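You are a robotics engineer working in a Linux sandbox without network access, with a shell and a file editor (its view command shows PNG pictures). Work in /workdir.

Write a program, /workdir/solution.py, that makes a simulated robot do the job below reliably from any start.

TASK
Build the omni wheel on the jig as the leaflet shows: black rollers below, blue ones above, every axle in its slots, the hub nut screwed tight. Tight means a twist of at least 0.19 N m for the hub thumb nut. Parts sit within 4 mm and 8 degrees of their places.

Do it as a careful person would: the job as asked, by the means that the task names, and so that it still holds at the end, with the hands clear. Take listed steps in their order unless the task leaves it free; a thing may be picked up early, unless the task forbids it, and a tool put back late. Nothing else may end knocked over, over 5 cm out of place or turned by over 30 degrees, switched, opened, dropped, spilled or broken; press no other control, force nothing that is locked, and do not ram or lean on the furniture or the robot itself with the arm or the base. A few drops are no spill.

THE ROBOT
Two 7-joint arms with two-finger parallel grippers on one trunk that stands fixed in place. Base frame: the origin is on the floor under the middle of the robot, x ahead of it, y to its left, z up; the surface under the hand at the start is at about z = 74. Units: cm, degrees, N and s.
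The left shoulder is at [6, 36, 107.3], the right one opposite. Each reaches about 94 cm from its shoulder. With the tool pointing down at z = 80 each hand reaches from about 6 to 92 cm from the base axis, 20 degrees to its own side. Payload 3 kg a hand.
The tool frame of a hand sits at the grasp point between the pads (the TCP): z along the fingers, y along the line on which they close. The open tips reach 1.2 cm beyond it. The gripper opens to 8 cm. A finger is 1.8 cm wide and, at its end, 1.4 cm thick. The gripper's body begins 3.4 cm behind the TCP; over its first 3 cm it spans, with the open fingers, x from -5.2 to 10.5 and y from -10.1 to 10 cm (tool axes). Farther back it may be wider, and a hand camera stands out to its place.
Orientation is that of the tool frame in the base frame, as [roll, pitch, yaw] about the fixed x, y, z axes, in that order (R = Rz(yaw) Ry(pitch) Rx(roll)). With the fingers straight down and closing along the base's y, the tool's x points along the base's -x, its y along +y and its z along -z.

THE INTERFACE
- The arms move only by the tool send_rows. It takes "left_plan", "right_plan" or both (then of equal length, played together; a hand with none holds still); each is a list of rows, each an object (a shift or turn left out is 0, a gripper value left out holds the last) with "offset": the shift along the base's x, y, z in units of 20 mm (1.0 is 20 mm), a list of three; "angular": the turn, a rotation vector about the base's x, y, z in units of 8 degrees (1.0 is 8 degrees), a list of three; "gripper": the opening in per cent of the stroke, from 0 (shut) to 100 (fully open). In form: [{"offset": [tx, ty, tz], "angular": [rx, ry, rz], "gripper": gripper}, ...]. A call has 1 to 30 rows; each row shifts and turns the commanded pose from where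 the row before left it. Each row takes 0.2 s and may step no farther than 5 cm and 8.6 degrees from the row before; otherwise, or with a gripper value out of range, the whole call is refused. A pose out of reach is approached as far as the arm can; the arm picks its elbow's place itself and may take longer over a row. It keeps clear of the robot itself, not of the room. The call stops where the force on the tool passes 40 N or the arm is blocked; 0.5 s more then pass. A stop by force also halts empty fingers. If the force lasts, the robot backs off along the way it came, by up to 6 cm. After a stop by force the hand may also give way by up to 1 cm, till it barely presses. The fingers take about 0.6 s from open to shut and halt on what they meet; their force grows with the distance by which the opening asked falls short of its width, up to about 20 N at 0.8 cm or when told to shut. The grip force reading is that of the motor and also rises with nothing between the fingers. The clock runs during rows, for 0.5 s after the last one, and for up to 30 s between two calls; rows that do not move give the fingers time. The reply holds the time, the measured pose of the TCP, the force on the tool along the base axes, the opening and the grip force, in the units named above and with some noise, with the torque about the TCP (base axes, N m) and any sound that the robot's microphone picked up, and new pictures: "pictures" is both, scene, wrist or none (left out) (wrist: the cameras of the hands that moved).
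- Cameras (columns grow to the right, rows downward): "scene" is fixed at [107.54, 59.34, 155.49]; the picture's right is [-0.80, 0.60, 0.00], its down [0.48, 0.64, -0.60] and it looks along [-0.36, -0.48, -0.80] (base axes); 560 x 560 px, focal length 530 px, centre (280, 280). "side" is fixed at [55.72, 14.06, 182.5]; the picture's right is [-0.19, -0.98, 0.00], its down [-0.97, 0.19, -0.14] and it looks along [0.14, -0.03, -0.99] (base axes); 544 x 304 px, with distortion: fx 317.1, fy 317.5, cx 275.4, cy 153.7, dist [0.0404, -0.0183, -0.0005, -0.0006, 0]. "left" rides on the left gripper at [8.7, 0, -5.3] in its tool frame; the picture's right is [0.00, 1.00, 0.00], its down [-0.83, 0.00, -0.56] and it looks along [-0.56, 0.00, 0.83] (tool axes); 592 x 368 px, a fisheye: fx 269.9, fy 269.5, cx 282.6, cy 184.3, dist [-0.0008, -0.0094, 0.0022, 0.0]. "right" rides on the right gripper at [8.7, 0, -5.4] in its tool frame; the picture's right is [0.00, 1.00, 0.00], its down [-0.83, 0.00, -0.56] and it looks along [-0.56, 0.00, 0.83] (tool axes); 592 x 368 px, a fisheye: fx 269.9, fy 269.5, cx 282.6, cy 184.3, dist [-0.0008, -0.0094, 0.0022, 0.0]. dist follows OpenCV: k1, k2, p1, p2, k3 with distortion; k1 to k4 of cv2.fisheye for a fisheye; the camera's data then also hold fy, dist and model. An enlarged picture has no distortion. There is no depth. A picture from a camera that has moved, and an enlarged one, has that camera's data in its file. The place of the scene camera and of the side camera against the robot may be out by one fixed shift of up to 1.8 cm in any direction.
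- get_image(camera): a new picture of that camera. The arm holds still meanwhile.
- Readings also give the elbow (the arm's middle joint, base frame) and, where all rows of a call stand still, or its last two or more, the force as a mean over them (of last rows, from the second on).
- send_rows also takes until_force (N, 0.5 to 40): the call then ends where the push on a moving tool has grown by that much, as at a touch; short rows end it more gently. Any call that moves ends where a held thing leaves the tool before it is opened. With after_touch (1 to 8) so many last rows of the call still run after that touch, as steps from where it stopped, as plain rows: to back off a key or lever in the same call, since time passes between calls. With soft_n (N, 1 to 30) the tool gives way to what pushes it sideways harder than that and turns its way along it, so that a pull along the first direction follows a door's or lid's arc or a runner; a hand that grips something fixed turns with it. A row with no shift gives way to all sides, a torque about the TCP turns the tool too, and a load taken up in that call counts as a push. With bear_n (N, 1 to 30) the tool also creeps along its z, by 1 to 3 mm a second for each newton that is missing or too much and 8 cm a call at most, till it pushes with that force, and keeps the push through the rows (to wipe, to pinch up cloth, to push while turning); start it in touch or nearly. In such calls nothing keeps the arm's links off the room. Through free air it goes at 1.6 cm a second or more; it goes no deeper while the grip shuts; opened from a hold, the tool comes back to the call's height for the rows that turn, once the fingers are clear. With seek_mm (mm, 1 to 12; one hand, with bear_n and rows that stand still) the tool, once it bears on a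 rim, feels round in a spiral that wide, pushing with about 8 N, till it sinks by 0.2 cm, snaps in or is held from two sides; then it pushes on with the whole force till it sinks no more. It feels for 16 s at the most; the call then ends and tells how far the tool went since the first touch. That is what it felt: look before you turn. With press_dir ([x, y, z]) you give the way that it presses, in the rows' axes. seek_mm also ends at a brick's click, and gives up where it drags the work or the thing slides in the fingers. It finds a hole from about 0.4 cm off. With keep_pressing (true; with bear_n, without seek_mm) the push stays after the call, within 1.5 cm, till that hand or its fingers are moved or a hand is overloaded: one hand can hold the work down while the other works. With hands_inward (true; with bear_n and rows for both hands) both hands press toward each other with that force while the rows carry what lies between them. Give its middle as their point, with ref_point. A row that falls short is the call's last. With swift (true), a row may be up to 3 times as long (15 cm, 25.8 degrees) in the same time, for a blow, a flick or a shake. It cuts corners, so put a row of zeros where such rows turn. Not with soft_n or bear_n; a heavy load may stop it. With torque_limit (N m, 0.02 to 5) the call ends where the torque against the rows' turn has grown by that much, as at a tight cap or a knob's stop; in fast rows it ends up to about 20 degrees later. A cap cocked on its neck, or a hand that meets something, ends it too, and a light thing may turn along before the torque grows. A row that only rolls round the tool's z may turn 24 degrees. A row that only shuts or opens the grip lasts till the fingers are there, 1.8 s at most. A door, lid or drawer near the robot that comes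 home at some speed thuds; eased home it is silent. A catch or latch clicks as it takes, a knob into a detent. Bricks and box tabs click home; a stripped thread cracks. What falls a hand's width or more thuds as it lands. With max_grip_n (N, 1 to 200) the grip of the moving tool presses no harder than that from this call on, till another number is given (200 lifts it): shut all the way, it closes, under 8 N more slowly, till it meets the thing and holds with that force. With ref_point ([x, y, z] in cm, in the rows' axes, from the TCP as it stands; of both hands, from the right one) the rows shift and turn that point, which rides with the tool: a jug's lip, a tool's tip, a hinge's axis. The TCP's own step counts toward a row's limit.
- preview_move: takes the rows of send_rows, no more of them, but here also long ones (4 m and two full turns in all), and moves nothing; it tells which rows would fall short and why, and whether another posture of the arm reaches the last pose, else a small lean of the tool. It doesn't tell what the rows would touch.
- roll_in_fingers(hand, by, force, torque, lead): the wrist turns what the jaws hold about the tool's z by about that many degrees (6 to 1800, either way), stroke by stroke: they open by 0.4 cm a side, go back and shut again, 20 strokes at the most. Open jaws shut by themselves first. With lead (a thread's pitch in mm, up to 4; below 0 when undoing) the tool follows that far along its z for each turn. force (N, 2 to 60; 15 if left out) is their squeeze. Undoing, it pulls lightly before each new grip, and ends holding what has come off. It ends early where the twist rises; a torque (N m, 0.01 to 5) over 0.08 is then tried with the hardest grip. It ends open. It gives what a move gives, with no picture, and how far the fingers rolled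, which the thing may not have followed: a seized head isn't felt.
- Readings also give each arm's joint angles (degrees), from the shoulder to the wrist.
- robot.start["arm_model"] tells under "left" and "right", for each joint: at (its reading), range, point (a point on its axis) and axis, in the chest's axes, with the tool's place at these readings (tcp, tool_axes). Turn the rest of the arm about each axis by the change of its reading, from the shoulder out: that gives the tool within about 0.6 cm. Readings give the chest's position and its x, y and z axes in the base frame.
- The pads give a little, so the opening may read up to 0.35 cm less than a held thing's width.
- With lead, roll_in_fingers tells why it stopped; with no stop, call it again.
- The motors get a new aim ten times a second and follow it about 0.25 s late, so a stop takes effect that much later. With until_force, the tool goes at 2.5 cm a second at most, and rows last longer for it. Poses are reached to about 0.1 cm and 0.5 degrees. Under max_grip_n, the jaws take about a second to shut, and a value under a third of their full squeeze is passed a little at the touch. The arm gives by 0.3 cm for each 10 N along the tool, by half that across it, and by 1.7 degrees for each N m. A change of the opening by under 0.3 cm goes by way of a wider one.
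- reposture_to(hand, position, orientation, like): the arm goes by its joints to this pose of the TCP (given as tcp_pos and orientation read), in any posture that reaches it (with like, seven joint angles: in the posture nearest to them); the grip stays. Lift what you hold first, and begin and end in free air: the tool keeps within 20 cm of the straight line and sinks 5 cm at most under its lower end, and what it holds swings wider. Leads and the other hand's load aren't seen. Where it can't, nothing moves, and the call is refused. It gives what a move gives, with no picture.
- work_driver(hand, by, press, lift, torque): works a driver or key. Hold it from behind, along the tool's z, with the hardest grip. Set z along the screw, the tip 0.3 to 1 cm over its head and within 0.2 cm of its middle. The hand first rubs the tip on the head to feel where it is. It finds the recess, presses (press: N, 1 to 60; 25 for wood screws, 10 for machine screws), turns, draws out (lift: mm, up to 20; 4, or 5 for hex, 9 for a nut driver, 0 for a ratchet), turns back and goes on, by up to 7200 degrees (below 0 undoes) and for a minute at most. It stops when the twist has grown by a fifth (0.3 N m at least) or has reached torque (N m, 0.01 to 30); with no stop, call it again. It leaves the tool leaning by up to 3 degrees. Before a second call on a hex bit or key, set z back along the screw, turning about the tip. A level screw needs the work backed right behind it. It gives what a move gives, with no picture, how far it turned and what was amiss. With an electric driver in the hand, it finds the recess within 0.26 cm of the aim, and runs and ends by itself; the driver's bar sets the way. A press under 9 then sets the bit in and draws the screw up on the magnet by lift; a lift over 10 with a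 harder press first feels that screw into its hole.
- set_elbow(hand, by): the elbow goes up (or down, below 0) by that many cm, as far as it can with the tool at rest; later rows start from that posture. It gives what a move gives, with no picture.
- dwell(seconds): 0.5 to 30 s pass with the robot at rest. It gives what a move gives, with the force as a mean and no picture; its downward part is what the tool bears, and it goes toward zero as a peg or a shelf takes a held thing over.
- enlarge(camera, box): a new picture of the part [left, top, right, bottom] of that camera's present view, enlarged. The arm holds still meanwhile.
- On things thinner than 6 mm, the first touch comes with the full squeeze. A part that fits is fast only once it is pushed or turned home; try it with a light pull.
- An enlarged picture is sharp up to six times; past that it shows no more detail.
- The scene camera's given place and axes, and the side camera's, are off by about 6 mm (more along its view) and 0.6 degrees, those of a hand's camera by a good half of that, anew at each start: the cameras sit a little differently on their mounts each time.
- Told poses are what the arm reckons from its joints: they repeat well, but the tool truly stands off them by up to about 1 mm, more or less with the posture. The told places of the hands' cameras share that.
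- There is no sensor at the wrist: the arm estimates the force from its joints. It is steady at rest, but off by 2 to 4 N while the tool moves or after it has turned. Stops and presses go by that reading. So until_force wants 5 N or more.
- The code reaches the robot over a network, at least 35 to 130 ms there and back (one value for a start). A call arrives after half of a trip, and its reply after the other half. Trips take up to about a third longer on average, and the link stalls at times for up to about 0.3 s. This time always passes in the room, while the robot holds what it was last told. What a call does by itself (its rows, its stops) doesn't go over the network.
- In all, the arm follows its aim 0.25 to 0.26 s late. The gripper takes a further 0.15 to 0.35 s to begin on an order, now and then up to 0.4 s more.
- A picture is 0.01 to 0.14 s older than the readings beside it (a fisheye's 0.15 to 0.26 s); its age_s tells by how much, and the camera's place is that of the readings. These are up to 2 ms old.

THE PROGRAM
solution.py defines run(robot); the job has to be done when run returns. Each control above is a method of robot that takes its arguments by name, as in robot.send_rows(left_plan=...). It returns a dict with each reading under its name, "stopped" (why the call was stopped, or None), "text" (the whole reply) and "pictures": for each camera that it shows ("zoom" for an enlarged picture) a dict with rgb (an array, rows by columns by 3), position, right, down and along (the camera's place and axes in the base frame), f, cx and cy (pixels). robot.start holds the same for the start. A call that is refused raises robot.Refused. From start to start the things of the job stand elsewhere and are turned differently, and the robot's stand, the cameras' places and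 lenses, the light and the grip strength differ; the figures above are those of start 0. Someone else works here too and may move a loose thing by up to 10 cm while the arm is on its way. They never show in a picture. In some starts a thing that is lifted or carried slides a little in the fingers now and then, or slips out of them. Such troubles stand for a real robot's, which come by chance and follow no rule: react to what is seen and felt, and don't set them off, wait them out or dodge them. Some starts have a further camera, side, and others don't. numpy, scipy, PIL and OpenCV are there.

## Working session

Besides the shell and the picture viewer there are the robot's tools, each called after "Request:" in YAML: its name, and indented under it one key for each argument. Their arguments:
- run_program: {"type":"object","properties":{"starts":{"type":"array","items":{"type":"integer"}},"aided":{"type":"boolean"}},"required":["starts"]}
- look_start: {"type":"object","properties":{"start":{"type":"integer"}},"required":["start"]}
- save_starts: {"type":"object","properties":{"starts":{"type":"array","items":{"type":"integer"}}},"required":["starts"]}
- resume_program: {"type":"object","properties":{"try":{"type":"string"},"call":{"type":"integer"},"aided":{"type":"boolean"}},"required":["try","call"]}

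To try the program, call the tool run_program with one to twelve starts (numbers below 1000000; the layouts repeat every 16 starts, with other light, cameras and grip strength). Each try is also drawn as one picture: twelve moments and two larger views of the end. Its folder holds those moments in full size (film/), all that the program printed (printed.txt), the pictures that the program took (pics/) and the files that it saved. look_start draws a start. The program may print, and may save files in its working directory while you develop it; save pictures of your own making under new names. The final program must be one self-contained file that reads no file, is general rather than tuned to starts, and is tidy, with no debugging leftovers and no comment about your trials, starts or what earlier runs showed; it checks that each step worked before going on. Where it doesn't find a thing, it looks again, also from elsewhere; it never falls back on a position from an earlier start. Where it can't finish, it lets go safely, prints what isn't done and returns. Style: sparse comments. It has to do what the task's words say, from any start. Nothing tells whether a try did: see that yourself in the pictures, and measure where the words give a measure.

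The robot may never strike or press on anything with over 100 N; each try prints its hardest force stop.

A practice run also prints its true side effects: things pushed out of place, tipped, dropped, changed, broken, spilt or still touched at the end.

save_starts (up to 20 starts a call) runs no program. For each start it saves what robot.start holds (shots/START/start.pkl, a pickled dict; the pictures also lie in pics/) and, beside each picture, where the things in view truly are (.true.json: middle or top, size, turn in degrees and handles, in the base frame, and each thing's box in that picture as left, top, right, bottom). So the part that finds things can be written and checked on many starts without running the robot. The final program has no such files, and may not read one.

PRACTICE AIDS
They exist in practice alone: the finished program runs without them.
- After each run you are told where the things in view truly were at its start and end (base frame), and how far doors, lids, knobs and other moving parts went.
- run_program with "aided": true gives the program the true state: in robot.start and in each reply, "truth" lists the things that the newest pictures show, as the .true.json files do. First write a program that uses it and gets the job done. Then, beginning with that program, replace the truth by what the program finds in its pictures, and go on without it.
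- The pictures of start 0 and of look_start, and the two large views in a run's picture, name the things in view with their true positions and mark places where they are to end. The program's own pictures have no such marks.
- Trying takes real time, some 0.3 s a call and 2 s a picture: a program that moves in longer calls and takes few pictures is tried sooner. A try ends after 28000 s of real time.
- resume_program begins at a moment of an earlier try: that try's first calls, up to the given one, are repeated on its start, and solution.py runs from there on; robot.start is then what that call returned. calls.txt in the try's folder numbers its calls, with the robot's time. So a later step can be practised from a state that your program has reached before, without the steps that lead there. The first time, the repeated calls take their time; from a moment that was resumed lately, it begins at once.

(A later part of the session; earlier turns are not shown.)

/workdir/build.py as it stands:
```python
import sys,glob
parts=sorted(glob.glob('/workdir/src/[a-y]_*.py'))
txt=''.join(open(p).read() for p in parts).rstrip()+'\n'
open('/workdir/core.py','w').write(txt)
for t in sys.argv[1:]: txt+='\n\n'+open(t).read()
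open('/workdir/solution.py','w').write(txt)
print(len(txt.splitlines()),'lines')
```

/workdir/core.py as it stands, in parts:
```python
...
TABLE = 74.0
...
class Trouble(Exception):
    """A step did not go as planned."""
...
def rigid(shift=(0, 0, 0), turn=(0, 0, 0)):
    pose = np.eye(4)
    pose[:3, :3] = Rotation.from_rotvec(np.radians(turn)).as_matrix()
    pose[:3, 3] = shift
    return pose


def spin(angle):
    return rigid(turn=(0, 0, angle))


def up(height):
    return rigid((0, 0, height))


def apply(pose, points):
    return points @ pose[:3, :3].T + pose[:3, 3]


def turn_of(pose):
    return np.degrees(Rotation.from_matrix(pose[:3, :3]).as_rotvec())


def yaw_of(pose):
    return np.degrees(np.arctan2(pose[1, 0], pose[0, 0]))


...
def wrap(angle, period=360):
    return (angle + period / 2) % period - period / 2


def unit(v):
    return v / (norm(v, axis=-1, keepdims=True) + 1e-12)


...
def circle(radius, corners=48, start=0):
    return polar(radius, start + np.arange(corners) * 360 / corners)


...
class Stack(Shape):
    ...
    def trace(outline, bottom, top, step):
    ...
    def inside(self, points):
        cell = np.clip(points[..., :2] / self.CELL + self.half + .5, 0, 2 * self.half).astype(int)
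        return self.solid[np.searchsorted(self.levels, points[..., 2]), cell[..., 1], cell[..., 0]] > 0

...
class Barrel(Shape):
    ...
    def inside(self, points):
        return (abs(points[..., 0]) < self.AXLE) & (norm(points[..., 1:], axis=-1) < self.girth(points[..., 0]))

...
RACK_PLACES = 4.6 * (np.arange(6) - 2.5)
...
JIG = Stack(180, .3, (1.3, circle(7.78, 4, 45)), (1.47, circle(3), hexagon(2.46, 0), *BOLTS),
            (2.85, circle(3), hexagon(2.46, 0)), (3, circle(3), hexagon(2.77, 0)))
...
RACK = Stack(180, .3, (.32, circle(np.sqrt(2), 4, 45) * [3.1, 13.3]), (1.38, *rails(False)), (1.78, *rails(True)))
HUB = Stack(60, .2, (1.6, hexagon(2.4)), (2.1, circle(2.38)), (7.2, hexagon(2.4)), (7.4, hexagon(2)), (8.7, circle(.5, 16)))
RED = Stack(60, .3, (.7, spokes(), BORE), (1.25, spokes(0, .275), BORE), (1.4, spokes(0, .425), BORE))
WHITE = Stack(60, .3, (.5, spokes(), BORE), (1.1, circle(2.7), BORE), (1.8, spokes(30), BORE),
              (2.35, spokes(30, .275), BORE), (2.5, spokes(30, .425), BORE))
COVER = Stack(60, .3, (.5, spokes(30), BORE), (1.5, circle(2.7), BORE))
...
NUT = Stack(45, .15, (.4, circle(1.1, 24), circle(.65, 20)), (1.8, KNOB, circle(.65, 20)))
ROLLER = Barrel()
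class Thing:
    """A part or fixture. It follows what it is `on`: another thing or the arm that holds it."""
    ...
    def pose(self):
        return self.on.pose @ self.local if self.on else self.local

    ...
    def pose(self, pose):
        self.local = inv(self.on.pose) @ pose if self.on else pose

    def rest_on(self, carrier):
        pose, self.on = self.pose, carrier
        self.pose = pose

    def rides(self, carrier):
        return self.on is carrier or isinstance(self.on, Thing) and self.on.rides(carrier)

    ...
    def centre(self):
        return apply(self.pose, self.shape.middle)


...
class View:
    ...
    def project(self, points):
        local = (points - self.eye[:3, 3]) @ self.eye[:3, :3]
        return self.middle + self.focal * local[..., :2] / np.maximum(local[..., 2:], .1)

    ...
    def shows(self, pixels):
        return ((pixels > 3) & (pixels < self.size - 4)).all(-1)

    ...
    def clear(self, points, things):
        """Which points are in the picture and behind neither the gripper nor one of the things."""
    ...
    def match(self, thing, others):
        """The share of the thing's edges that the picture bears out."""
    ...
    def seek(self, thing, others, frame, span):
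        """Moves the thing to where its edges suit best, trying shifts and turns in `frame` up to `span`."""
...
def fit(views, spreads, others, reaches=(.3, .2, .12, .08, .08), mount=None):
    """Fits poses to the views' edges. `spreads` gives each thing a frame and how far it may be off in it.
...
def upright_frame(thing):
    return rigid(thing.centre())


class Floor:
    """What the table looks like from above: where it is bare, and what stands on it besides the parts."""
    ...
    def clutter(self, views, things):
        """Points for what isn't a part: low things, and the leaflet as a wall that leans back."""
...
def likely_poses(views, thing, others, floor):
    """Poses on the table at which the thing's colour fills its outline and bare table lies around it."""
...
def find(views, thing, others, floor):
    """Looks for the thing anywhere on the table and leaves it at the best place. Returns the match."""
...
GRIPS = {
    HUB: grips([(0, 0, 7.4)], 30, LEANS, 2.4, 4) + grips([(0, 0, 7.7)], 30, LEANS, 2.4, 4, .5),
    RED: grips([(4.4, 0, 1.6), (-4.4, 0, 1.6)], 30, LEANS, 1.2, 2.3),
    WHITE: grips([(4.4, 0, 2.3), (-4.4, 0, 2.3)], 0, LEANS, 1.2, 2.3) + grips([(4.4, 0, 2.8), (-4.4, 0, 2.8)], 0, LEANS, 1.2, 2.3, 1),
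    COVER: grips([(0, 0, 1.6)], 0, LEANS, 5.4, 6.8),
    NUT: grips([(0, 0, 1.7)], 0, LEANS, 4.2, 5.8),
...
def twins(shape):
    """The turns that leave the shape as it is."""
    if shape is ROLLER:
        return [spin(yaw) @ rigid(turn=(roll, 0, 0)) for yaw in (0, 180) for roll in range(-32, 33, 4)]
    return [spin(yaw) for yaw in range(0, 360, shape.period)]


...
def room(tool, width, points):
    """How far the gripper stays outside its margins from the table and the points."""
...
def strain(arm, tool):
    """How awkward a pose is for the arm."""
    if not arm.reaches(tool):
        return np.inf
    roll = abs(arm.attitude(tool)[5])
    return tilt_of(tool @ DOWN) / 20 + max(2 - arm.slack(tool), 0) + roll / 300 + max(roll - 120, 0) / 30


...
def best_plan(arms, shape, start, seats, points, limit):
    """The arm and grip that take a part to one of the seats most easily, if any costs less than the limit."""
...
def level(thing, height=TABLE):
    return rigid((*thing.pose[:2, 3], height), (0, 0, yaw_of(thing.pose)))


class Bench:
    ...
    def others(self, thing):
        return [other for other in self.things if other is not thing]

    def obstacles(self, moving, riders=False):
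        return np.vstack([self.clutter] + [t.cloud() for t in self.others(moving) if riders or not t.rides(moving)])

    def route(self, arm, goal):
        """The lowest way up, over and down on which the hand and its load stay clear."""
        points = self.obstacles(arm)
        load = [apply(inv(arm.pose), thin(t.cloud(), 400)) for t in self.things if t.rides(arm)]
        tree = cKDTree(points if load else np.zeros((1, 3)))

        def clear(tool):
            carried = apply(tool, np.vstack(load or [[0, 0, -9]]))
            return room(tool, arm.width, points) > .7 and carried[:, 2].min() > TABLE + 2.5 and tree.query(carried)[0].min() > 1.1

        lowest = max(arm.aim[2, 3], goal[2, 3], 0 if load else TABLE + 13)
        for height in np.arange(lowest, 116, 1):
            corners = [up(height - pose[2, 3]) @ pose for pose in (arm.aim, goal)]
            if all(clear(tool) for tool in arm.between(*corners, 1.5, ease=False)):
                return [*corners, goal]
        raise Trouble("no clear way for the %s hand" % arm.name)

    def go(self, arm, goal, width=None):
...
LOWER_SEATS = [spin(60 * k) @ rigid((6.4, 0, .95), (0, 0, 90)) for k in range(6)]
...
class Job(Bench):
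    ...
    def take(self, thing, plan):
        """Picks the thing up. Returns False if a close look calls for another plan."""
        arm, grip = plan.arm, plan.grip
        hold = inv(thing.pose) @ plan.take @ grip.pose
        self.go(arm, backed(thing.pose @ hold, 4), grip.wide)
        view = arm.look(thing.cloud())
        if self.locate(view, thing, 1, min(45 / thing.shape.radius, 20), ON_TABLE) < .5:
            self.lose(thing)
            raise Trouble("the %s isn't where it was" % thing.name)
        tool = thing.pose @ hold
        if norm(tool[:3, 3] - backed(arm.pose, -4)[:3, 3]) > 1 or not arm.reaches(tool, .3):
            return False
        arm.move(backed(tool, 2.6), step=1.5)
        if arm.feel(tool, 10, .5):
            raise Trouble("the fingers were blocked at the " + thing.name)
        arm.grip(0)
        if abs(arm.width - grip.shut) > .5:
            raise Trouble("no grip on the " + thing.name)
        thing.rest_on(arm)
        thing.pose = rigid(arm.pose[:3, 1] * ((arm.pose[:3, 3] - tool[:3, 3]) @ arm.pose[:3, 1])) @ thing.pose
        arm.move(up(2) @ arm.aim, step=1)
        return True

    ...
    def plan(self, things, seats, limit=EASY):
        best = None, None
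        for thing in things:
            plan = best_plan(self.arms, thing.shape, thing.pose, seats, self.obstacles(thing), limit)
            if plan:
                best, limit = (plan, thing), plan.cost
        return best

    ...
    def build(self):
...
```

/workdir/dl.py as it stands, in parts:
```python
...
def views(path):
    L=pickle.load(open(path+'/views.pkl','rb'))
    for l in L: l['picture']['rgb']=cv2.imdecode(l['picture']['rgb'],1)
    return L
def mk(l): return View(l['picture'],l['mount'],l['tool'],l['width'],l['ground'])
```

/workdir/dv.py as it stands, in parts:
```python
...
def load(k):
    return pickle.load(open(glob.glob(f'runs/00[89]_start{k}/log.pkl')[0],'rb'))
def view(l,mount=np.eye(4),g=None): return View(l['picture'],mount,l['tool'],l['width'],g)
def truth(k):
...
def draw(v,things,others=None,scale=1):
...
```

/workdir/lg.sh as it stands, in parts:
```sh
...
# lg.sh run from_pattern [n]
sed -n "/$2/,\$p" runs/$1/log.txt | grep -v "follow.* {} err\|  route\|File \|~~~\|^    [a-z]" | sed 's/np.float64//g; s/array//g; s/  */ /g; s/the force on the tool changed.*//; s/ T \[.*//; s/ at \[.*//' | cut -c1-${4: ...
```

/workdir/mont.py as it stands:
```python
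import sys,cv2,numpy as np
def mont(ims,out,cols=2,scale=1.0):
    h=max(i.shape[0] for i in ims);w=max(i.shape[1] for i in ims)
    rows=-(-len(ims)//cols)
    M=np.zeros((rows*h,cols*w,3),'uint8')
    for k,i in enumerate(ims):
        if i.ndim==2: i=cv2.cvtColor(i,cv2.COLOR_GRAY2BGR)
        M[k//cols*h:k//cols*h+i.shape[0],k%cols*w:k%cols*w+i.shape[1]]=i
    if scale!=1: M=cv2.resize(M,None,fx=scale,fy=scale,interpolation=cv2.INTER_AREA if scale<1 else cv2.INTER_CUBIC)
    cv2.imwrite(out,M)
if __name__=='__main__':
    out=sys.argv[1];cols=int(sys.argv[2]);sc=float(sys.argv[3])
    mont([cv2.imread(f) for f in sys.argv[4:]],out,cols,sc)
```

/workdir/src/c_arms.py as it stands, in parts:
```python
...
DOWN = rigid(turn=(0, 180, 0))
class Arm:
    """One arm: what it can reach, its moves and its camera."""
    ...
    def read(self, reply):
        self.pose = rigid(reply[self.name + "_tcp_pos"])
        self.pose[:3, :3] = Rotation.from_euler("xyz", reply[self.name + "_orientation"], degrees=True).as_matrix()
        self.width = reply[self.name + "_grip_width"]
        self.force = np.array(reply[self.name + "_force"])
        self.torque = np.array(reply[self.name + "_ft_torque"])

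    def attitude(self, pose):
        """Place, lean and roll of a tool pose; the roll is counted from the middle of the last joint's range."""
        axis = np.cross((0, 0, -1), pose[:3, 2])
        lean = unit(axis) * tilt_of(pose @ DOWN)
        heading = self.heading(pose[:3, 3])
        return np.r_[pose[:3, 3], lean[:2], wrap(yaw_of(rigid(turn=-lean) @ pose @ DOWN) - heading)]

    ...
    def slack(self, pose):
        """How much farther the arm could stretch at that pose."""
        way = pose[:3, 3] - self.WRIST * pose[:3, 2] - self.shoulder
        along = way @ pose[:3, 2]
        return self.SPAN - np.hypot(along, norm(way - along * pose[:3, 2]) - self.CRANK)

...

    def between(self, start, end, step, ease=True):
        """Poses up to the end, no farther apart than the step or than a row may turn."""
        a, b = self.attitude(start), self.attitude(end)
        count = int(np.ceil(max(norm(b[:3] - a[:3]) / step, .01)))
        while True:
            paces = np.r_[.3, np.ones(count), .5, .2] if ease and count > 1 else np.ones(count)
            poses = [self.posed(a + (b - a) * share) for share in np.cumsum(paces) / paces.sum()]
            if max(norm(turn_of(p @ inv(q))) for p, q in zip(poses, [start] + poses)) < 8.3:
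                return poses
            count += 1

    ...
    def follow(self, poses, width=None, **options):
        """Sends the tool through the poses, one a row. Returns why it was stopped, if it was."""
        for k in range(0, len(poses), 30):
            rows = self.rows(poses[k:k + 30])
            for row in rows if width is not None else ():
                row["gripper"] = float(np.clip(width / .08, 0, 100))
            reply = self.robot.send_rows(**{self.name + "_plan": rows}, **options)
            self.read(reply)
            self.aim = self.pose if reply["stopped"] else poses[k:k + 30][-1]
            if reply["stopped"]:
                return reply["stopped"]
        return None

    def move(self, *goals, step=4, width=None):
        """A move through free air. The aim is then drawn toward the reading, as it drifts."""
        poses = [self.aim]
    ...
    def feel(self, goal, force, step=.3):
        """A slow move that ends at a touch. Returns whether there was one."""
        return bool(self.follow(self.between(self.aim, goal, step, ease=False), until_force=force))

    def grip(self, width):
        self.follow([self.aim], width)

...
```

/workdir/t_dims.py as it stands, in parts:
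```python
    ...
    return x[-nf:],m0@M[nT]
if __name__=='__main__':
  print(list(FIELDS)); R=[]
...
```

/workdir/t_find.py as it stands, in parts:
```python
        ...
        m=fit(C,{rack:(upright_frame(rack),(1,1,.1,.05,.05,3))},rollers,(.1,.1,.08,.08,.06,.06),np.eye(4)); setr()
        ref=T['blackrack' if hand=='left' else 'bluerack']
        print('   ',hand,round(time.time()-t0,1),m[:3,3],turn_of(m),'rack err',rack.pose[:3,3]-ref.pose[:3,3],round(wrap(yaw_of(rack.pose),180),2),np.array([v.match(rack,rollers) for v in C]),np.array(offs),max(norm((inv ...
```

```bash
cd /workdir && cat t_rack.py; echo -----; cat t_plan2.py; echo -----; cat dl.py dv.py; ls runs
```

```text
from dl import *
import sys
for k in sys.argv[1:]:
    if k.isdigit(): V=[view(l) for l in load(int(k)) if l['tag']=='survey']; T=truth(int(k))
    else: V=[mk(l) for l in views('runs/'+k)[:4]]; T=truth(int(k.split('start')[1]))
    F=Floor(V); known=[]; row=k+' '; t0=time.time()
    for n,sh,c in (('red',RED,'red'),('yellow',COVER,'yellow'),('jig',JIG,'grey'),('white',WHITE,'pale'),('rack',RACK,'any'),('rack',RACK,'any'),('hub',HUB,'pale'),('nut',NUT,'black')):
        t=Thing(n,sh,c,np.eye(4))
        if sh is RACK: known+=[Thing('r',ROLLER,'any',rigid((0,y,1.6)),t) for y in RACK_PLACES]
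        q=find(V,t,known,F); known.append(t)
        if n=='nut': row+=f' nut {q:.2f} {t.pose[:2,3].round()}'; continue
        ref=min([x for m,x in T.items() if m.endswith(n)],key=lambda x:norm(x.pose[:3,3]-t.pose[:3,3]))
        d=norm(t.pose[:2,3]-ref.pose[:2,3])
        row+=f' {n[:4]} {q:.2f}'+(f'!{d:.1f}' if d>1 else '')
    print(row,round(time.time()-t0))
-----
from dv import *
import sys
class R: start=pickle.load(open('shots/0/start.pkl','rb'))
arms=[Arm(R,n) for n in HANDS]
NUTS={16:(88,-32),17:(72,-23),18:(82,-24),19:(75,-46),20:(90,-36),21:(80,-33),22:(93,-32),23:(82,-22),24:(68,-45),25:(82,-38),26:(61,-35),27:(70,8),28:(72,-38),29:(64,-34),30:(79,-35),31:(75,-34)}
def g(b,d): return Grip(rigid(turn=(0,b,0))@up(d)@DOWN,2.4,3.0,abs(b)/15+(d-.3)*2)
print(apply(g(45,.3).pose,np.array([8.7,0,-5.3])))
G=[g(b,d) for b in (0,-15,15,-30,-40,-50,-60) for d in (.3,.7)]
for k in map(int,sys.argv[1:]):
    t0=time.time(); T=truth(k); T['nut']=Thing('nut',NUT,'black',rigid((*NUTS[k],74)))
    V=[view(l) for l in load(k) if l['tag']=='survey']; F=Floor(V); cl=F.clutter(V,list(T.values()))
    hub=T['jig'].pose@up(1.4)@spin(30); T['hub'].pose=hub; T['red'].pose=hub@up(2.1)
    print(k,T['jig'].pose[:2,3])
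    for c,base,a0,h in (('black',hub@up(2.1),0,.95),('blue',hub@up(3.5),-30,2.05)):
        if c=='blue': T['white'].pose=base
        S=[base@spin(60*i+a0)@rigid((6.4,0,h),(0,0,90)) for i in range(6)]
        for i in range(6): T[c+str(i)].pose=S[i]
        for i in range(6):
            P=np.vstack([cl]+[x.cloud() for n,x in T.items() if n!=c+str(i)]); P=P[norm(P[:,:2]-S[i][:2,3],axis=1)<30]
            row=f'  {c} {30+a0+60*i:3d}'
            for arm in arms:
                opts=[]
                for gr in G:
                    best=None
                    for yaw in (0,180):
                        for roll in range(-40,41,4):
                            tool=S[i]@spin(yaw)@rigid(turn=(roll,0,0))@gr.pose
                            st=strain(arm,tool)
                            if st<np.inf:
                                r=min(room(at,gr.wide,P) for at in (tool,backed(tool,1.5),up(2)@tool))
                                if r>0 and (best is None or r>best[0]): best=(r,roll*(1 if yaw else -1),arm.slack(tool))
                    if best: opts.append(f"b{turn_of(gr.pose@DOWN)[1]:.0f}d{norm(gr.pose[:3,3]):.1f}a{best[1]}r{best[0]:.2f}s{best[2]:.0f}")
                    if len(opts)>=2: break
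                row+=f' | {arm.name[0]} '+' '.join(opts)
            print(row)
-----
from dv import *
import core
def views(path):
    L=pickle.load(open(path+'/views.pkl','rb'))
    for l in L: l['picture']['rgb']=cv2.imdecode(l['picture']['rgb'],1)
    return L
def mk(l): return View(l['picture'],l['mount'],l['tool'],l['width'],l['ground'])
import pickle,glob,json,numpy as np,cv2,time
from core import *
from mont import mont
from lay import layout
np.set_printoptions(precision=2,suppress=True,linewidth=190)
def load(k):
    return pickle.load(open(glob.glob(f'runs/00[89]_start{k}/log.pkl')[0],'rb'))
def view(l,mount=np.eye(4),g=None): return View(l['picture'],mount,l['tool'],l['width'],g)
def truth(k):
    L=layout(k%16); d={t['name'].split()[0]:t for t in L}; T={}
    for n,key,sh in (('hub','wheel',HUB),('red','red',RED),('white','white',WHITE),('yellow','yellow',COVER)):
        t=d[key]; T[n]=Thing(n,sh,n,rigid((*t['centre'][:2],74),(0,0,t['yaw'])))
    for c in ('black','blue'):
        m=np.mean([t['centre'] for t in L if t['name']==c+' roller'],0)
        T[c+'rack']=Thing(c+'rack',RACK,'grey',rigid((m[0],m[1],74)))
        for i,y in enumerate(RACK_PLACES): T[c+str(i)]=Thing(c,ROLLER,c,rigid((m[0],m[1]+y,75.6)))
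    T['jig']=Thing('jig',JIG,'dark',rigid((m[0]+16,m[1]+16,74)))
    return T
def draw(v,things,others=None,scale=1):
    im=cv2.resize(np.uint8(v.rgb[:,:,::-1]),None,fx=scale,fy=scale,interpolation=cv2.INTER_CUBIC)
    for t in things:
        P,A=v.edges(t,others if others is not None else things)
        if len(P)==0: continue
        X=apply(t.pose,P); n,off,w=v.measure(X,A@t.pose[:3,:3].T,4)
        for q,o,ww in zip(v.project(X),off,w):
            cv2.circle(im,tuple(int(x) for x in ((q+.5)*scale-.5)*16),12,(0,255,0) if abs(o)<1.2 and ww>.15 else (255,0,255),-1,cv2.LINE_AA,4)
    return im
002_start2
003_start11
004_start7
005_start5
006_start5
007_start0
007_start1
007_start2
007_start3
007_start4
007_start5
008_start16
008_start17
008_start18
008_start19
008_start20
008_start21
008_start22
008_start23
009_start24
009_start25
009_start26
009_start27
009_start28
009_start29
009_start30
009_start31
010_start4
010_start9
011_start9
012_start2
012_start3
012_start4
012_start9
013_start2
013_start4
013_start6
013_start9
```

```bash
cd /workdir && cat > mklay.py <<'EOF'
from dl import *
out={}
for k in range(16,32):
    V=[view(l) for l in load(k) if l['tag']=='survey']; T=truth(k); F=Floor(V)
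    nut=Thing('nut',NUT,'black',np.eye(4)); find(V,nut,list(T.values()),F); nut.pose=level(nut)
    P={n:t.pose for n,t in T.items()}; P['nut']=nut.pose
    # clutter needs things as seen in these uncalibrated views
    known=[]
    for n,sh,c in (('red',RED,'red'),('yellow',COVER,'yellow'),('jig',JIG,'grey'),('white',WHITE,'pale'),('rack',RACK,'any'),('rack',RACK,'any'),('hub',HUB,'pale'),('nut',NUT,'black')):
        t=Thing(n,sh,c,np.eye(4))
        if sh is RACK: known+=[Thing('r',ROLLER,'any',rigid((0,y,1.6)),t) for y in RACK_PLACES]
        find(V,t,known,F); t.pose=level(t); known.append(t)
    out[k%16]=dict(poses=P,clutter=F.clutter(V,known+list(T.values())))
    print(k,nut.pose[:2,3],len(out[k%16]['clutter']),flush=True)
pickle.dump(out,open('layouts.pkl','wb'))
EOF
python3 build.py && OMP_NUM_THREADS=1 timeout 570 python3 mklay.py; grep -h socket runs/01*/log.txt
```

```text
1123 lines
16 [ 88.46 -31.91] 27584
17 [ 71.64 -23.27] 27348
18 [ 82.02 -24.03] 24093
19 [ 74.72 -45.92] 28762
20 [ 90.11 -36.36] 27766
21 [ 80.33 -33.  ] 26798
22 [ 93.   -31.93] 29223
23 [ 82.62 -22.  ] 28309
24 [ 67.69 -45.08] 30437
25 [ 81.72 -37.26] 27216
26 [ 61.07 -34.64] 27455
27 [69.61  7.5 ] 26831
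28 [ 71.65 -38.02] 29654
29 [ 64.06 -33.81] 27655
30 [ 78.47 -35.16] 27103
31 [ 74.86 -33.6 ] 28431
  31   88.1 socket [np.float32(0.15009023), np.float32(0.4458045)] [ 83.01   9.    73.99  -0.26  -0.04 179.25]
  31   83.5 socket [np.float32(0.14825962), np.float32(0.33077723)] [ 78.03  -6.13  73.86   0.17  -0.25 179.94]
  31   86.8 socket [np.float32(0.12659766), np.float32(0.36941648)] [ 78.12   4.09  73.9    0.02   0.24 179.59]
  31   84.8 socket [np.float32(0.41896942), np.float32(0.14307214)] [ 77.95   4.14  73.64   0.32  -0.1  179.95]
  30   75.4 socket [np.float32(0.1782158), np.float32(0.44947505)] [ 82.9    9.11  74.     0.     0.   179.49]
  30   75.5 socket [np.float32(0.12990212), np.float32(0.37238955)] [  78.2     4.02   74.     -0.     -0.   -179.96]
  30   77.0 socket [np.float32(0.13551901), np.float32(0.38457915)] [  78.08   -1.08   74.     -0.     -0.   -179.96]
  30   74.7 socket [np.float32(0.32206917), np.float32(0.143871)] [ 78.08   3.99  74.     0.     0.   179.99]
```

```bash
cd /workdir && python3 - <<'EOF'
import re
p='src/c_arms.py'; s=open(p).read()
s=s.replace('''    def between(self, start''','''    def within(self, pose):
        """The pose, drawn toward the shoulder if it is out of reach."""
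        while self.slack(pose) < .5:
            pose = rigid(.2 * unit(self.shoulder - pose[:3, 3]) * (1, 1, .1)) @ pose
        return pose

    def between(self, start''')
s=s.replace('''            self.read(reply)
            self.aim = self.pose if reply["stopped"] else poses[k:k + 30][-1]
            if reply["stopped"]:
                return reply["stopped"]
        return None
''','''            self.read(reply)
            self.aim = poses[k:k + 30][-1]
            error = inv(self.aim) @ self.pose
            if reply["stopped"] or norm(error[:3, 3]) > .8 or norm(turn_of(error)) > 4:
                self.aim = self.pose
                return reply["stopped"] or "the arm fell short"
        return None
''')
open(p,'w').write(s)
p='src/e_bench.py'; s=open(p).read()
s=s.replace("carried[:, 2].min() > TABLE + 2.5","carried[:, 2].min() > TABLE + 3.2")
s=s.replace('''            corners = [up(height - pose[2, 3]) @ pose for pose in (arm.aim, goal)]
            if all(clear(tool) for tool in arm.between(*corners, 1.5, ease=False)):
                return [*corners, goal]
        raise Trouble("no clear way for the %s hand" % arm.name)
''','''            corners = [arm.within(up(height - pose[2, 3]) @ pose) for pose in (arm.aim, goal)]
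            if all(clear(tool) for tool in arm.between(*corners, 1.5, ease=False)):
                return [*corners, arm.within(goal)]
        raise Trouble("no clear way for the %s hand" % arm.name)

    def way_out(self, thing):
        """The shortest slide, just off the ground, after which nothing overhangs the thing."""
        cloud, points = thing.cloud(), self.obstacles(thing)
        roof, around = cKDTree(points[points[:, 2] > cloud[:, 2].max() + .3, :2]), cKDTree(points)
        for distance, way in itertools.product(np.arange(0, 8, .5), circle(1, 16)):
            slide = np.r_[distance * way, .3]
            if roof.query(cloud[:, :2] + slide[:2])[0].min() > .5:
                if not distance or all(around.query(cloud + slide * (k, k, 1))[0].min() > .3 for k in (.5, 1)):
                    return slide
        return np.array([0, 0, .3])
''')
open(p,'w').write(s)
p='src/f_job.py'; s=open(p).read()
s=s.replace('''        thing.rest_on(arm)
        thing.pose = rigid(arm.pose[:3, 1] * ((arm.pose[:3, 3] - tool[:3, 3]) @ arm.pose[:3, 1])) @ thing.pose
        arm.move(up(2) @ arm.aim, step=1)
''','''        slide = self.way_out(thing)
        thing.rest_on(arm)
        thing.pose = rigid(arm.pose[:3, 1] * ((arm.pose[:3, 3] - tool[:3, 3]) @ arm.pose[:3, 1])) @ thing.pose
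        arm.move(*([up(.3) @ arm.aim, rigid(slide) @ arm.aim] if slide[:2].any() else []), rigid((*slide[:2], 2)) @ arm.aim, step=1)
''')
open(p,'w').write(s)
EOF
cat > dry.py <<'EOF'
"""kinematic dry run of the planning on the recorded layouts"""
import sys,pickle,time,traceback
from core import *
import core
np.set_printoptions(precision=1,suppress=True,linewidth=190)
LAY=pickle.load(open('layouts.pkl','rb'))
class Fake:
    class Refused(Exception): pass
    def __init__(s,shift):
        s.start=pickle.load(open('shots/0/start.pkl','rb')); s.state={k:v for k,v in s.start.items() if k.startswith(('left_','right_'))}
        s.rows=0; s.calls=0; s.issues=[]; s.turned=0
    def send_rows(s,**k):
        s.calls+=1; J=s.job
        for arm in J.arms:
            rows=k.get(arm.name+'_plan')
            if not rows: continue
            assert len(rows)<=30
            for r in rows:
                s.rows+=1; p=arm.pose.copy(); t=np.array(r['angular'])*8; o=np.array(r['offset'])*2
                pure=norm(np.cross(t,p[:3,2]))<.05 and norm(o)<.05
                assert norm(o)<=5 and norm(t)<=(24 if pure else 8.6),(o,t)
                p[:3,:3]=rigid(turn=t)[:3,:3]@p[:3,:3]; p[:3,3]+=o; arm.pose=p
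                if 'gripper' in r: arm.width=r['gripper']*.08 or s.shut
                if arm.slack(p)<.1 or abs(arm.attitude(p)[5])>150: s.issues.append('reach %s %.1f %s'%(arm.name,arm.slack(p),arm.attitude(p)))
                load=[t for t in J.things if t.rides(arm)]
                pts=np.vstack([J.clutter]+[t.cloud() for t in J.things if t not in load and t is not s.target])
                r_=room(p,arm.width,pts)
                if r_<-.12: s.issues.append('room %.2f %s %s'%(r_,s.target and s.target.name,arm.attitude(p)))
                if load and 'until_force' not in k and 'torque_limit' not in k:
                    c=np.vstack([t.cloud() for t in load])
                    for t in J.things:
                        if t not in load and norm(t.centre()-load[0].centre())<25:
                            l=apply(inv(t.pose),c); n=(t.shape.inside(l)&t.shape.inside(l+(0,0,.1))&t.shape.inside(l-(0,0,.1))).sum()
                            if n>3: s.issues.append('hit %s %s %d'%(load[0].name,t.name,n))
            s.state[arm.name+'_tcp_pos']=list(p[:3,3]); s.state[arm.name+'_orientation']=list(Rotation.from_matrix(p[:3,:3]).as_euler('xyz',degrees=True)); s.state[arm.name+'_grip_width']=arm.width
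        return dict(s.state,stopped=None)
class Dry(Job):
    def survey(s):
        P=LAY[s.k]['poses']; s.clutter=LAY[s.k]['clutter']
        for t,n in ((s.jig,'jig'),(s.hub,'hub'),(s.red,'red'),(s.white,'white'),(s.cover,'yellow'),(s.nut,'nut'),(s.racks[0],'blackrack'),(s.racks[1],'bluerack')):
            t.pose=P[n]; s.things.append(t)
        for rack,L,c in zip(s.racks,(s.black,s.blue),('black','blue')):
            L+=[Thing(c+' roller',ROLLER,c,rigid((0,y,1.6)),rack) for y in RACK_PLACES]; s.things+=L
    def locate(s,*a,**k): return 1
    def locate_held(s,*a,**k): return 1
    def inspect(s,*a,**k): return 1
    def take(s,thing,plan):
        s.robot.target=thing; s.robot.shut=plan.grip.shut
        s.trace.append(thing.name.split()[0][:3]+plan.arm.name[0].upper()+'%.0f'%plan.cost+('>' if s.way_out(thing)[:2].any() else ''))
        return super().take(thing,plan)
    def relay(s,*a): s.trace.append('relay'); return super().relay(*a)
    def turn_wheel(s,*a):
        y=yaw_of(s.hub.pose); r=super().turn_wheel(*a); s.trace[-1]='(%d %s)'%(round(wrap(yaw_of(s.hub.pose)-y)),s.trace[-1][3:]); return r
    def recover(s): raise RuntimeError('trouble')
class NoView:
    def __getattr__(s,n): return lambda *a,**k: 1
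Arm.look=lambda *a,**k: NoView()
def dry(k,shift=(0,0,0),cls=Dry):
    R=Fake(shift); J=cls(R); R.job=J; R.target=None; J.k=k; J.trace=[]; t0=time.process_time()
    for a in J.arms: a.shoulder=a.shoulder+shift
    try: J.build()
    except Exception as e: J.trace.append('FAIL '+repr(e.__context__ or e)+' '+traceback.format_exc().split('\n')[-4].strip()[:80])
    print(k,J.jig.pose[:2,3],' '.join(J.trace),'| %ds cpu %d'%(R.rows*.2+R.calls*.7,time.process_time()-t0),flush=True)
    seen=set()
    for i in R.issues:
        key=i.split()[0]+i.split()[1 if i[0]!='r' or i[1]=='e' else 2]
        if key not in seen: seen.add(key); print('    ',i)
    return J
if __name__=='__main__':
    shift=np.array([float(sys.argv[1]),float(sys.argv[2]),0])
    for k in map(int,sys.argv[3:]): dry(k,shift)
EOF
python3 build.py; export OMP_NUM_THREADS=1; (timeout 500 python3 dry.py 0 0 9 4 > /tmp/d1.txt &  timeout 500 python3 dry.py 0 0 2 6 > /tmp/d2.txt; wait); cat /tmp/d1.txt /tmp/d2.txt; for k in 0 16 17 18 19 20 21; do python3 -c "
import pickle,os
p='shots/$k/start.pkl'
if os.path.exists(p): s=pickle.load(open(p,'rb')); print($k,s['chest position'],s['chest axes'][0],s['arm_model']['left']['point'][0])"; done; ls shots
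```

```text
1143 lines
9 [78.  4.] hubR3 redL0 blaL1 blaR1 blaL1 blaR2 (-120 L0) blaL1 blaR2 whiR0 bluR0 bluL0 bluL1 bluL2 (120 L0) bluL1 bluL2 covL0 nutR2 FAIL AttributeError("'Fake' object has no attribute 'roll_in_fingers'") reply = self.robot.roll_in_fingers(hand=plan.arm.name, by=1200, force=15, torque | 477s cpu 19
4 [78.  4.] hubR3 redL1 blaL1 blaR1 blaL1 blaR2 (120 L0) blaR1 blaL1 whiR0> bluR0 bluL0 bluL1 bluL2 (-120 L0) bluR0 bluL0 covL0 relay nutR6 nutR3 FAIL AttributeError("'Fake' object has no attribute 'roll_in_fingers'") reply = self.robot.roll_in_fingers(hand=plan.arm.name, by=1200, force=15, torque | 526s cpu 33
2 [83.   9.1] relay hubR1 hubL2 redL1 blaL1 blaL1 blaL1 (60 L14) blaL1 (60 L8) blaL1 (60 L2) blaL1 relay whiR2 whiL3 bluL0 bluL1 bluR1 (60 L14) bluL1 (60 L8) bluL1 (60 L2) bluL1 covL2 relay nutR0 nutL7 FAIL AttributeError("'Fake' object has no attribute 'roll_in_fingers'") reply = self.robot.roll_in_fingers(hand=plan.arm.name, by=1200, force=15, torque | 608s cpu 43
6 [78. -1.] hubR2 redL0 blaL1 blaR1 blaL1 blaR1 (120 R2) blaR1 blaL1 whiR0 bluR0 bluR0 bluL1 (180 R2) bluR0 bluR0 bluL1 covL2 relay FAIL Trouble('the nut is out of reach') def recover(s): raise RuntimeError('trouble') | 484s cpu 26
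0 [0.01, 0.01, 107.29] [1.0, -0.0004, 0.0] [6.0, 36.0, 0.0]
0
1
10
11
12
13
14
15
2
3
4
5
6
7
8
9
```

```bash
cd /workdir && python3 -c "
import pickle
for k in range(16):
    s=pickle.load(open('shots/%d/start.pkl'%k,'rb')); print(k,s['chest position'],s['chest axes'][0],s['arm_model']['left']['point'][0],s['arm_model']['right']['point'][0])"
cat > t.py <<'EOF'
from dry import *
from dl import views
L=views('runs/013_start9'); l=L[42]
R=Fake(0); R.start=pickle.load(open('shots/9/start.pkl','rb')); J=Dry(R); J.k=9; J.survey()
seen={}
for n,p in l['things']: seen.setdefault(n,[]).append(p)
for t in J.things: 
    t.on=None; t.local=seen[t.name].pop(0)
J.hub.rest_on(J.jig); J.red.rest_on(J.hub)
for r in J.black:
    if r.pose[2,3]>77: r.rest_on(J.red)
loose=[r for r in J.black if r.on is not J.red]
print([r.pose[:3,3] for r in loose])
for roller in loose:
    points = np.vstack([J.clutter] + [t.cloud() for t in J.things if t.shape is not ROLLER or t.on is not J.red and t is not roller])
    print([ (lambda p: p and round(p.cost,1))(best_plan(J.arms, ROLLER, roller.pose, [J.red.pose @ seat], points, 10)) for seat in LOWER_SEATS])
print(J.hub.pose[:3,3],J.red.pose[:3,3])
for arm in J.arms:
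  for g in GRIPS[HUB]:
    print(arm.name,turn_of(g.pose@DOWN)[1].round(),[ (round(strain(arm,J.hub.pose@tw@g.pose),1), round(room(J.hub.pose@tw@g.pose,4,J.obstacles(J.hub,True)),2)) for tw in twins(HUB)][:6]) if g.cost<1.2 else 0
EOF
python3 t.py | sed 's/np.float64//g'
```

```text
0 [0.01, 0.01, 107.29] [1.0, -0.0004, 0.0] [6.0, 36.0, 0.0] [6.0, -36.0, 0.0]
1 [0.01, 0.01, 107.3] [1.0, 0.0, 0.0] [6.0, 36.0, 0.0] [6.0, -36.0, 0.0]
2 [-0.0, -0.0, 107.3] [1.0, 0.0, 0.0] [6.0, 36.0, 0.0] [6.0, -36.0, 0.0]
3 [-0.01, -0.01, 107.31] [1.0, -0.0004, 0.0] [6.0, 36.0, 0.0] [6.0, -36.0, 0.0]
4 [-0.0, 0.02, 107.31] [1.0, -0.0004, 0.0] [6.0, 36.0, 0.0] [6.0, -36.0, 0.0]
5 [0.01, 0.0, 107.3] [1.0, -0.0004, 0.0] [6.0, 36.0, 0.0] [6.0, -36.0, 0.0]
6 [-0.02, -0.01, 107.3] [1.0, -0.0004, 0.0] [6.0, 36.0, 0.0] [6.0, -36.0, 0.0]
7 [-0.0, -0.02, 107.3] [1.0, -0.0004, 0.0] [6.0, 36.0, 0.0] [6.0, -36.0, 0.0]
8 [-0.01, 0.0, 107.3] [1.0, 0.0, 0.0] [6.0, 36.0, 0.0] [6.0, -36.0, 0.0]
9 [-0.01, 0.01, 107.3] [1.0, -0.0004, 0.0] [6.0, 36.0, 0.0] [6.0, -36.0, 0.0]
10 [0.01, 0.0, 107.32] [1.0, -0.0004, 0.0] [6.0, 36.0, 0.0] [6.0, -36.0, 0.0]
11 [0.0, 0.01, 107.29] [1.0, -0.0004, 0.0] [6.0, 36.0, 0.0] [6.0, -36.0, 0.0]
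12 [-0.01, -0.02, 107.31] [1.0, 0.0, 0.0] [6.0, 36.0, 0.0] [6.0, -36.0, 0.0]
13 [0.0, -0.01, 107.27] [1.0, -0.0004, 0.0] [6.0, 36.0, 0.0] [6.0, -36.0, 0.0]
14 [0.0, -0.0, 107.29] [1.0, 0.0, 0.0] [6.0, 36.0, 0.0] [6.0, -36.0, 0.0]
15 [-0.0, 0.0, 107.3] [1.0, -0.0004, 0.0] [6.0, 36.0, 0.0] [6.0, -36.0, 0.0]
[array([61.98,  8.56, 75.59]), array([61.98, 13.16, 75.59])]
[None, None, None, None, None, None]
[None, None, (1.6), (1.5), (1.5), (1.7)]
[77.94  4.04 75.33] [77.98  3.95 77.54]
left -0.0 [((0.4), (3.14)), ((0.8), (3.16)), (inf, (3.24)), ((0.5), (3.14)), ((0.3), (3.16)), ((0.2), (3.24))]
left 10.0 [(inf, (2.85)), ((1.8), (2.87)), (inf, (2.95)), ((0.9), (2.86)), ((0.7), (2.87)), (inf, (2.95))]
left -10.0 [((0.7), (2.86)), ((1.2), (2.87)), (inf, (2.95)), (inf, (2.85)), ((1.3), (2.87)), ((0.5), (2.95))]
left -0.0 [((0.3), (7.73)), ((0.8), (7.73)), (inf, (7.73)), ((0.5), (7.73)), ((0.3), (7.73)), ((0.1), (7.73))]
right -0.0 [(inf, (3.14)), (inf, (3.16)), (inf, (3.24)), (inf, (3.14)), (inf, (3.16)), (inf, (3.24))]
right 10.0 [(inf, (2.85)), (inf, (2.87)), (inf, (2.95)), ((1.7), (2.86)), (inf, (2.87)), (inf, (2.95))]
right -10.0 [((1.6), (2.86)), ((1.4), (2.87)), (inf, (2.95)), (inf, (2.85)), (inf, (2.87)), (inf, (2.95))]
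right -0.0 [(inf, (7.73)), (inf, (7.73)), (inf, (7.73)), (inf, (7.73)), (inf, (7.73)), (inf, (7.73))]
```

```bash
cd /workdir && sed -i '/^for roller in loose/,$d' t.py && cat >> t.py <<'EOF'
for roller in loose:
    print(roller.pose.round(2))
    for t in J.others(roller)+[None]:
        pts=J.clutter if t is None else t.cloud()
        r=[room(roller.pose@spin(y)@GRIPS[ROLLER][0].pose,3.1,pts) for y in (0,180)]
        if min(r)<.3: print(t and t.name, t and t.pose[:3,3], np.round(r,2).tolist())
EOF
python3 t.py | sed 's/np.float64//g'
```

```text
[array([61.98,  8.56, 75.59]), array([61.98, 13.16, 75.59])]
[[ 1.   -0.    0.   61.98]
 [ 0.    1.   -0.    8.56]
 [-0.    0.    1.   75.59]
 [ 0.    0.    0.    1.  ]]
rack [61.97 20.06 73.99] [0.28, 0.28]
rack [61.98 -2.74 74.04] [0.22, 0.22]
black roller [61.98 13.16 75.59] [0.09, 0.09]
blue roller [62.    8.76 75.65] [0.06, 0.06]
blue roller [61.99  4.16 75.65] [-0.03, -0.03]
[[ 1.   -0.    0.   61.98]
 [ 0.    1.   -0.   13.16]
 [-0.    0.    1.   75.59]
 [ 0.    0.    0.    1.  ]]
rack [61.97 20.06 73.99] [0.3, 0.3]
rack [61.98 -2.74 74.04] [0.22, 0.22]
black roller [61.98  8.56 75.59] [0.09, 0.09]
blue roller [62.    8.76 75.65] [-0.02, -0.02]
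```

```bash
cd /workdir && cat > t.py <<'EOF'
from dl import *
V=[mk(l) for l in views('runs/013_start9')[:4]]
F=Floor(V); known=[]
for n,sh,c in (('red',RED,'red'),('yellow',COVER,'yellow'),('jig',JIG,'grey'),('white',WHITE,'pale'),('rack',RACK,'any'),('rack',RACK,'any')):
    t=Thing(n,sh,c,np.eye(4))
    if sh is RACK:
        known+=[Thing('r',ROLLER,'any',rigid((0,y,1.6)),t) for y in RACK_PLACES]
        for g in list(likely_poses(V,t,[o for o in known if not o.rides(t)],F))[:4]:
            row=[]
            for v in V:
                t.pose=g; sh_=v.shows(v.project(apply(g,sh.tops))).mean()
                if sh_<.7: row.append('(%.2f)'%sh_); continue
                v.seek(t,known,upright_frame(t),(1.7,1.7,.3,0,0,min(86/sh.radius,90))); fit([v],{t:(upright_frame(t),(1,1,.4,.4,.4,6))},known)
                row.append('%s %.2f'%(t.pose[:2,3],v.match(t,known)))
            print(g[:2,3],round(yaw_of(g)),row)
    q=find(V,t,known,F); t.pose=level(t); known.append(t); print(n,q,t.pose[:3,3])
ims=[draw(v,known) for v in V]
cv2.imwrite('v/a.jpg',np.vstack([np.hstack(ims[:2]),np.hstack(ims[2:])]))
EOF
python3 t.py
```

```text
red 0.9011142 [78.52 18.56 74.  ]
yellow 0.92794377 [75.52 38.12 74.  ]
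jig 0.8323865 [78.99  4.07 74.  ]
white 0.88309526 [ 83.95 -17.96  74.  ]
[62.8 19.9] 0 ['[62.67 20.13] 0.80', '[62.66 20.11] 0.85', '(0.00)', '(0.25)']
[ 61.9 -11.6] 0 ['(0.00)', '(0.56)', '(0.44)', '[ 61.87 -11.87] 0.39']
[62.8 11.8] 0 ['(0.49)', '[62.69 10.93] 0.72', '(0.00)', '(0.55)']
[62.8 -1.7] 0 ['(0.00)', '[62.74 -2.89] 0.62', '(0.08)', '[61.85 -2.62] 0.61']
rack 0.8467742 [62.66 20.11 74.  ]
[ 61.9 -11.6] 0 ['(0.00)', '(0.56)', '(0.44)', '[ 61.87 -11.87] 0.39']
[ 73.6 -51.2] 94 ['(0.00)', '(0.00)', '[ 72.19 -52.  ] 0.25', '(0.00)']
[ 61.9 -19.7] 0 ['(0.00)', '(0.26)', '[ 61.89 -20.97] 0.39', '[ 61.7  -18.91] 0.49']
[62.8 -2.6] 176 ['(0.00)', '[62.74 -2.89] 0.67', '(0.11)', '[61.83 -2.63] 0.61']
rack 0.66531616 [62.74 -2.89 74.  ]
```

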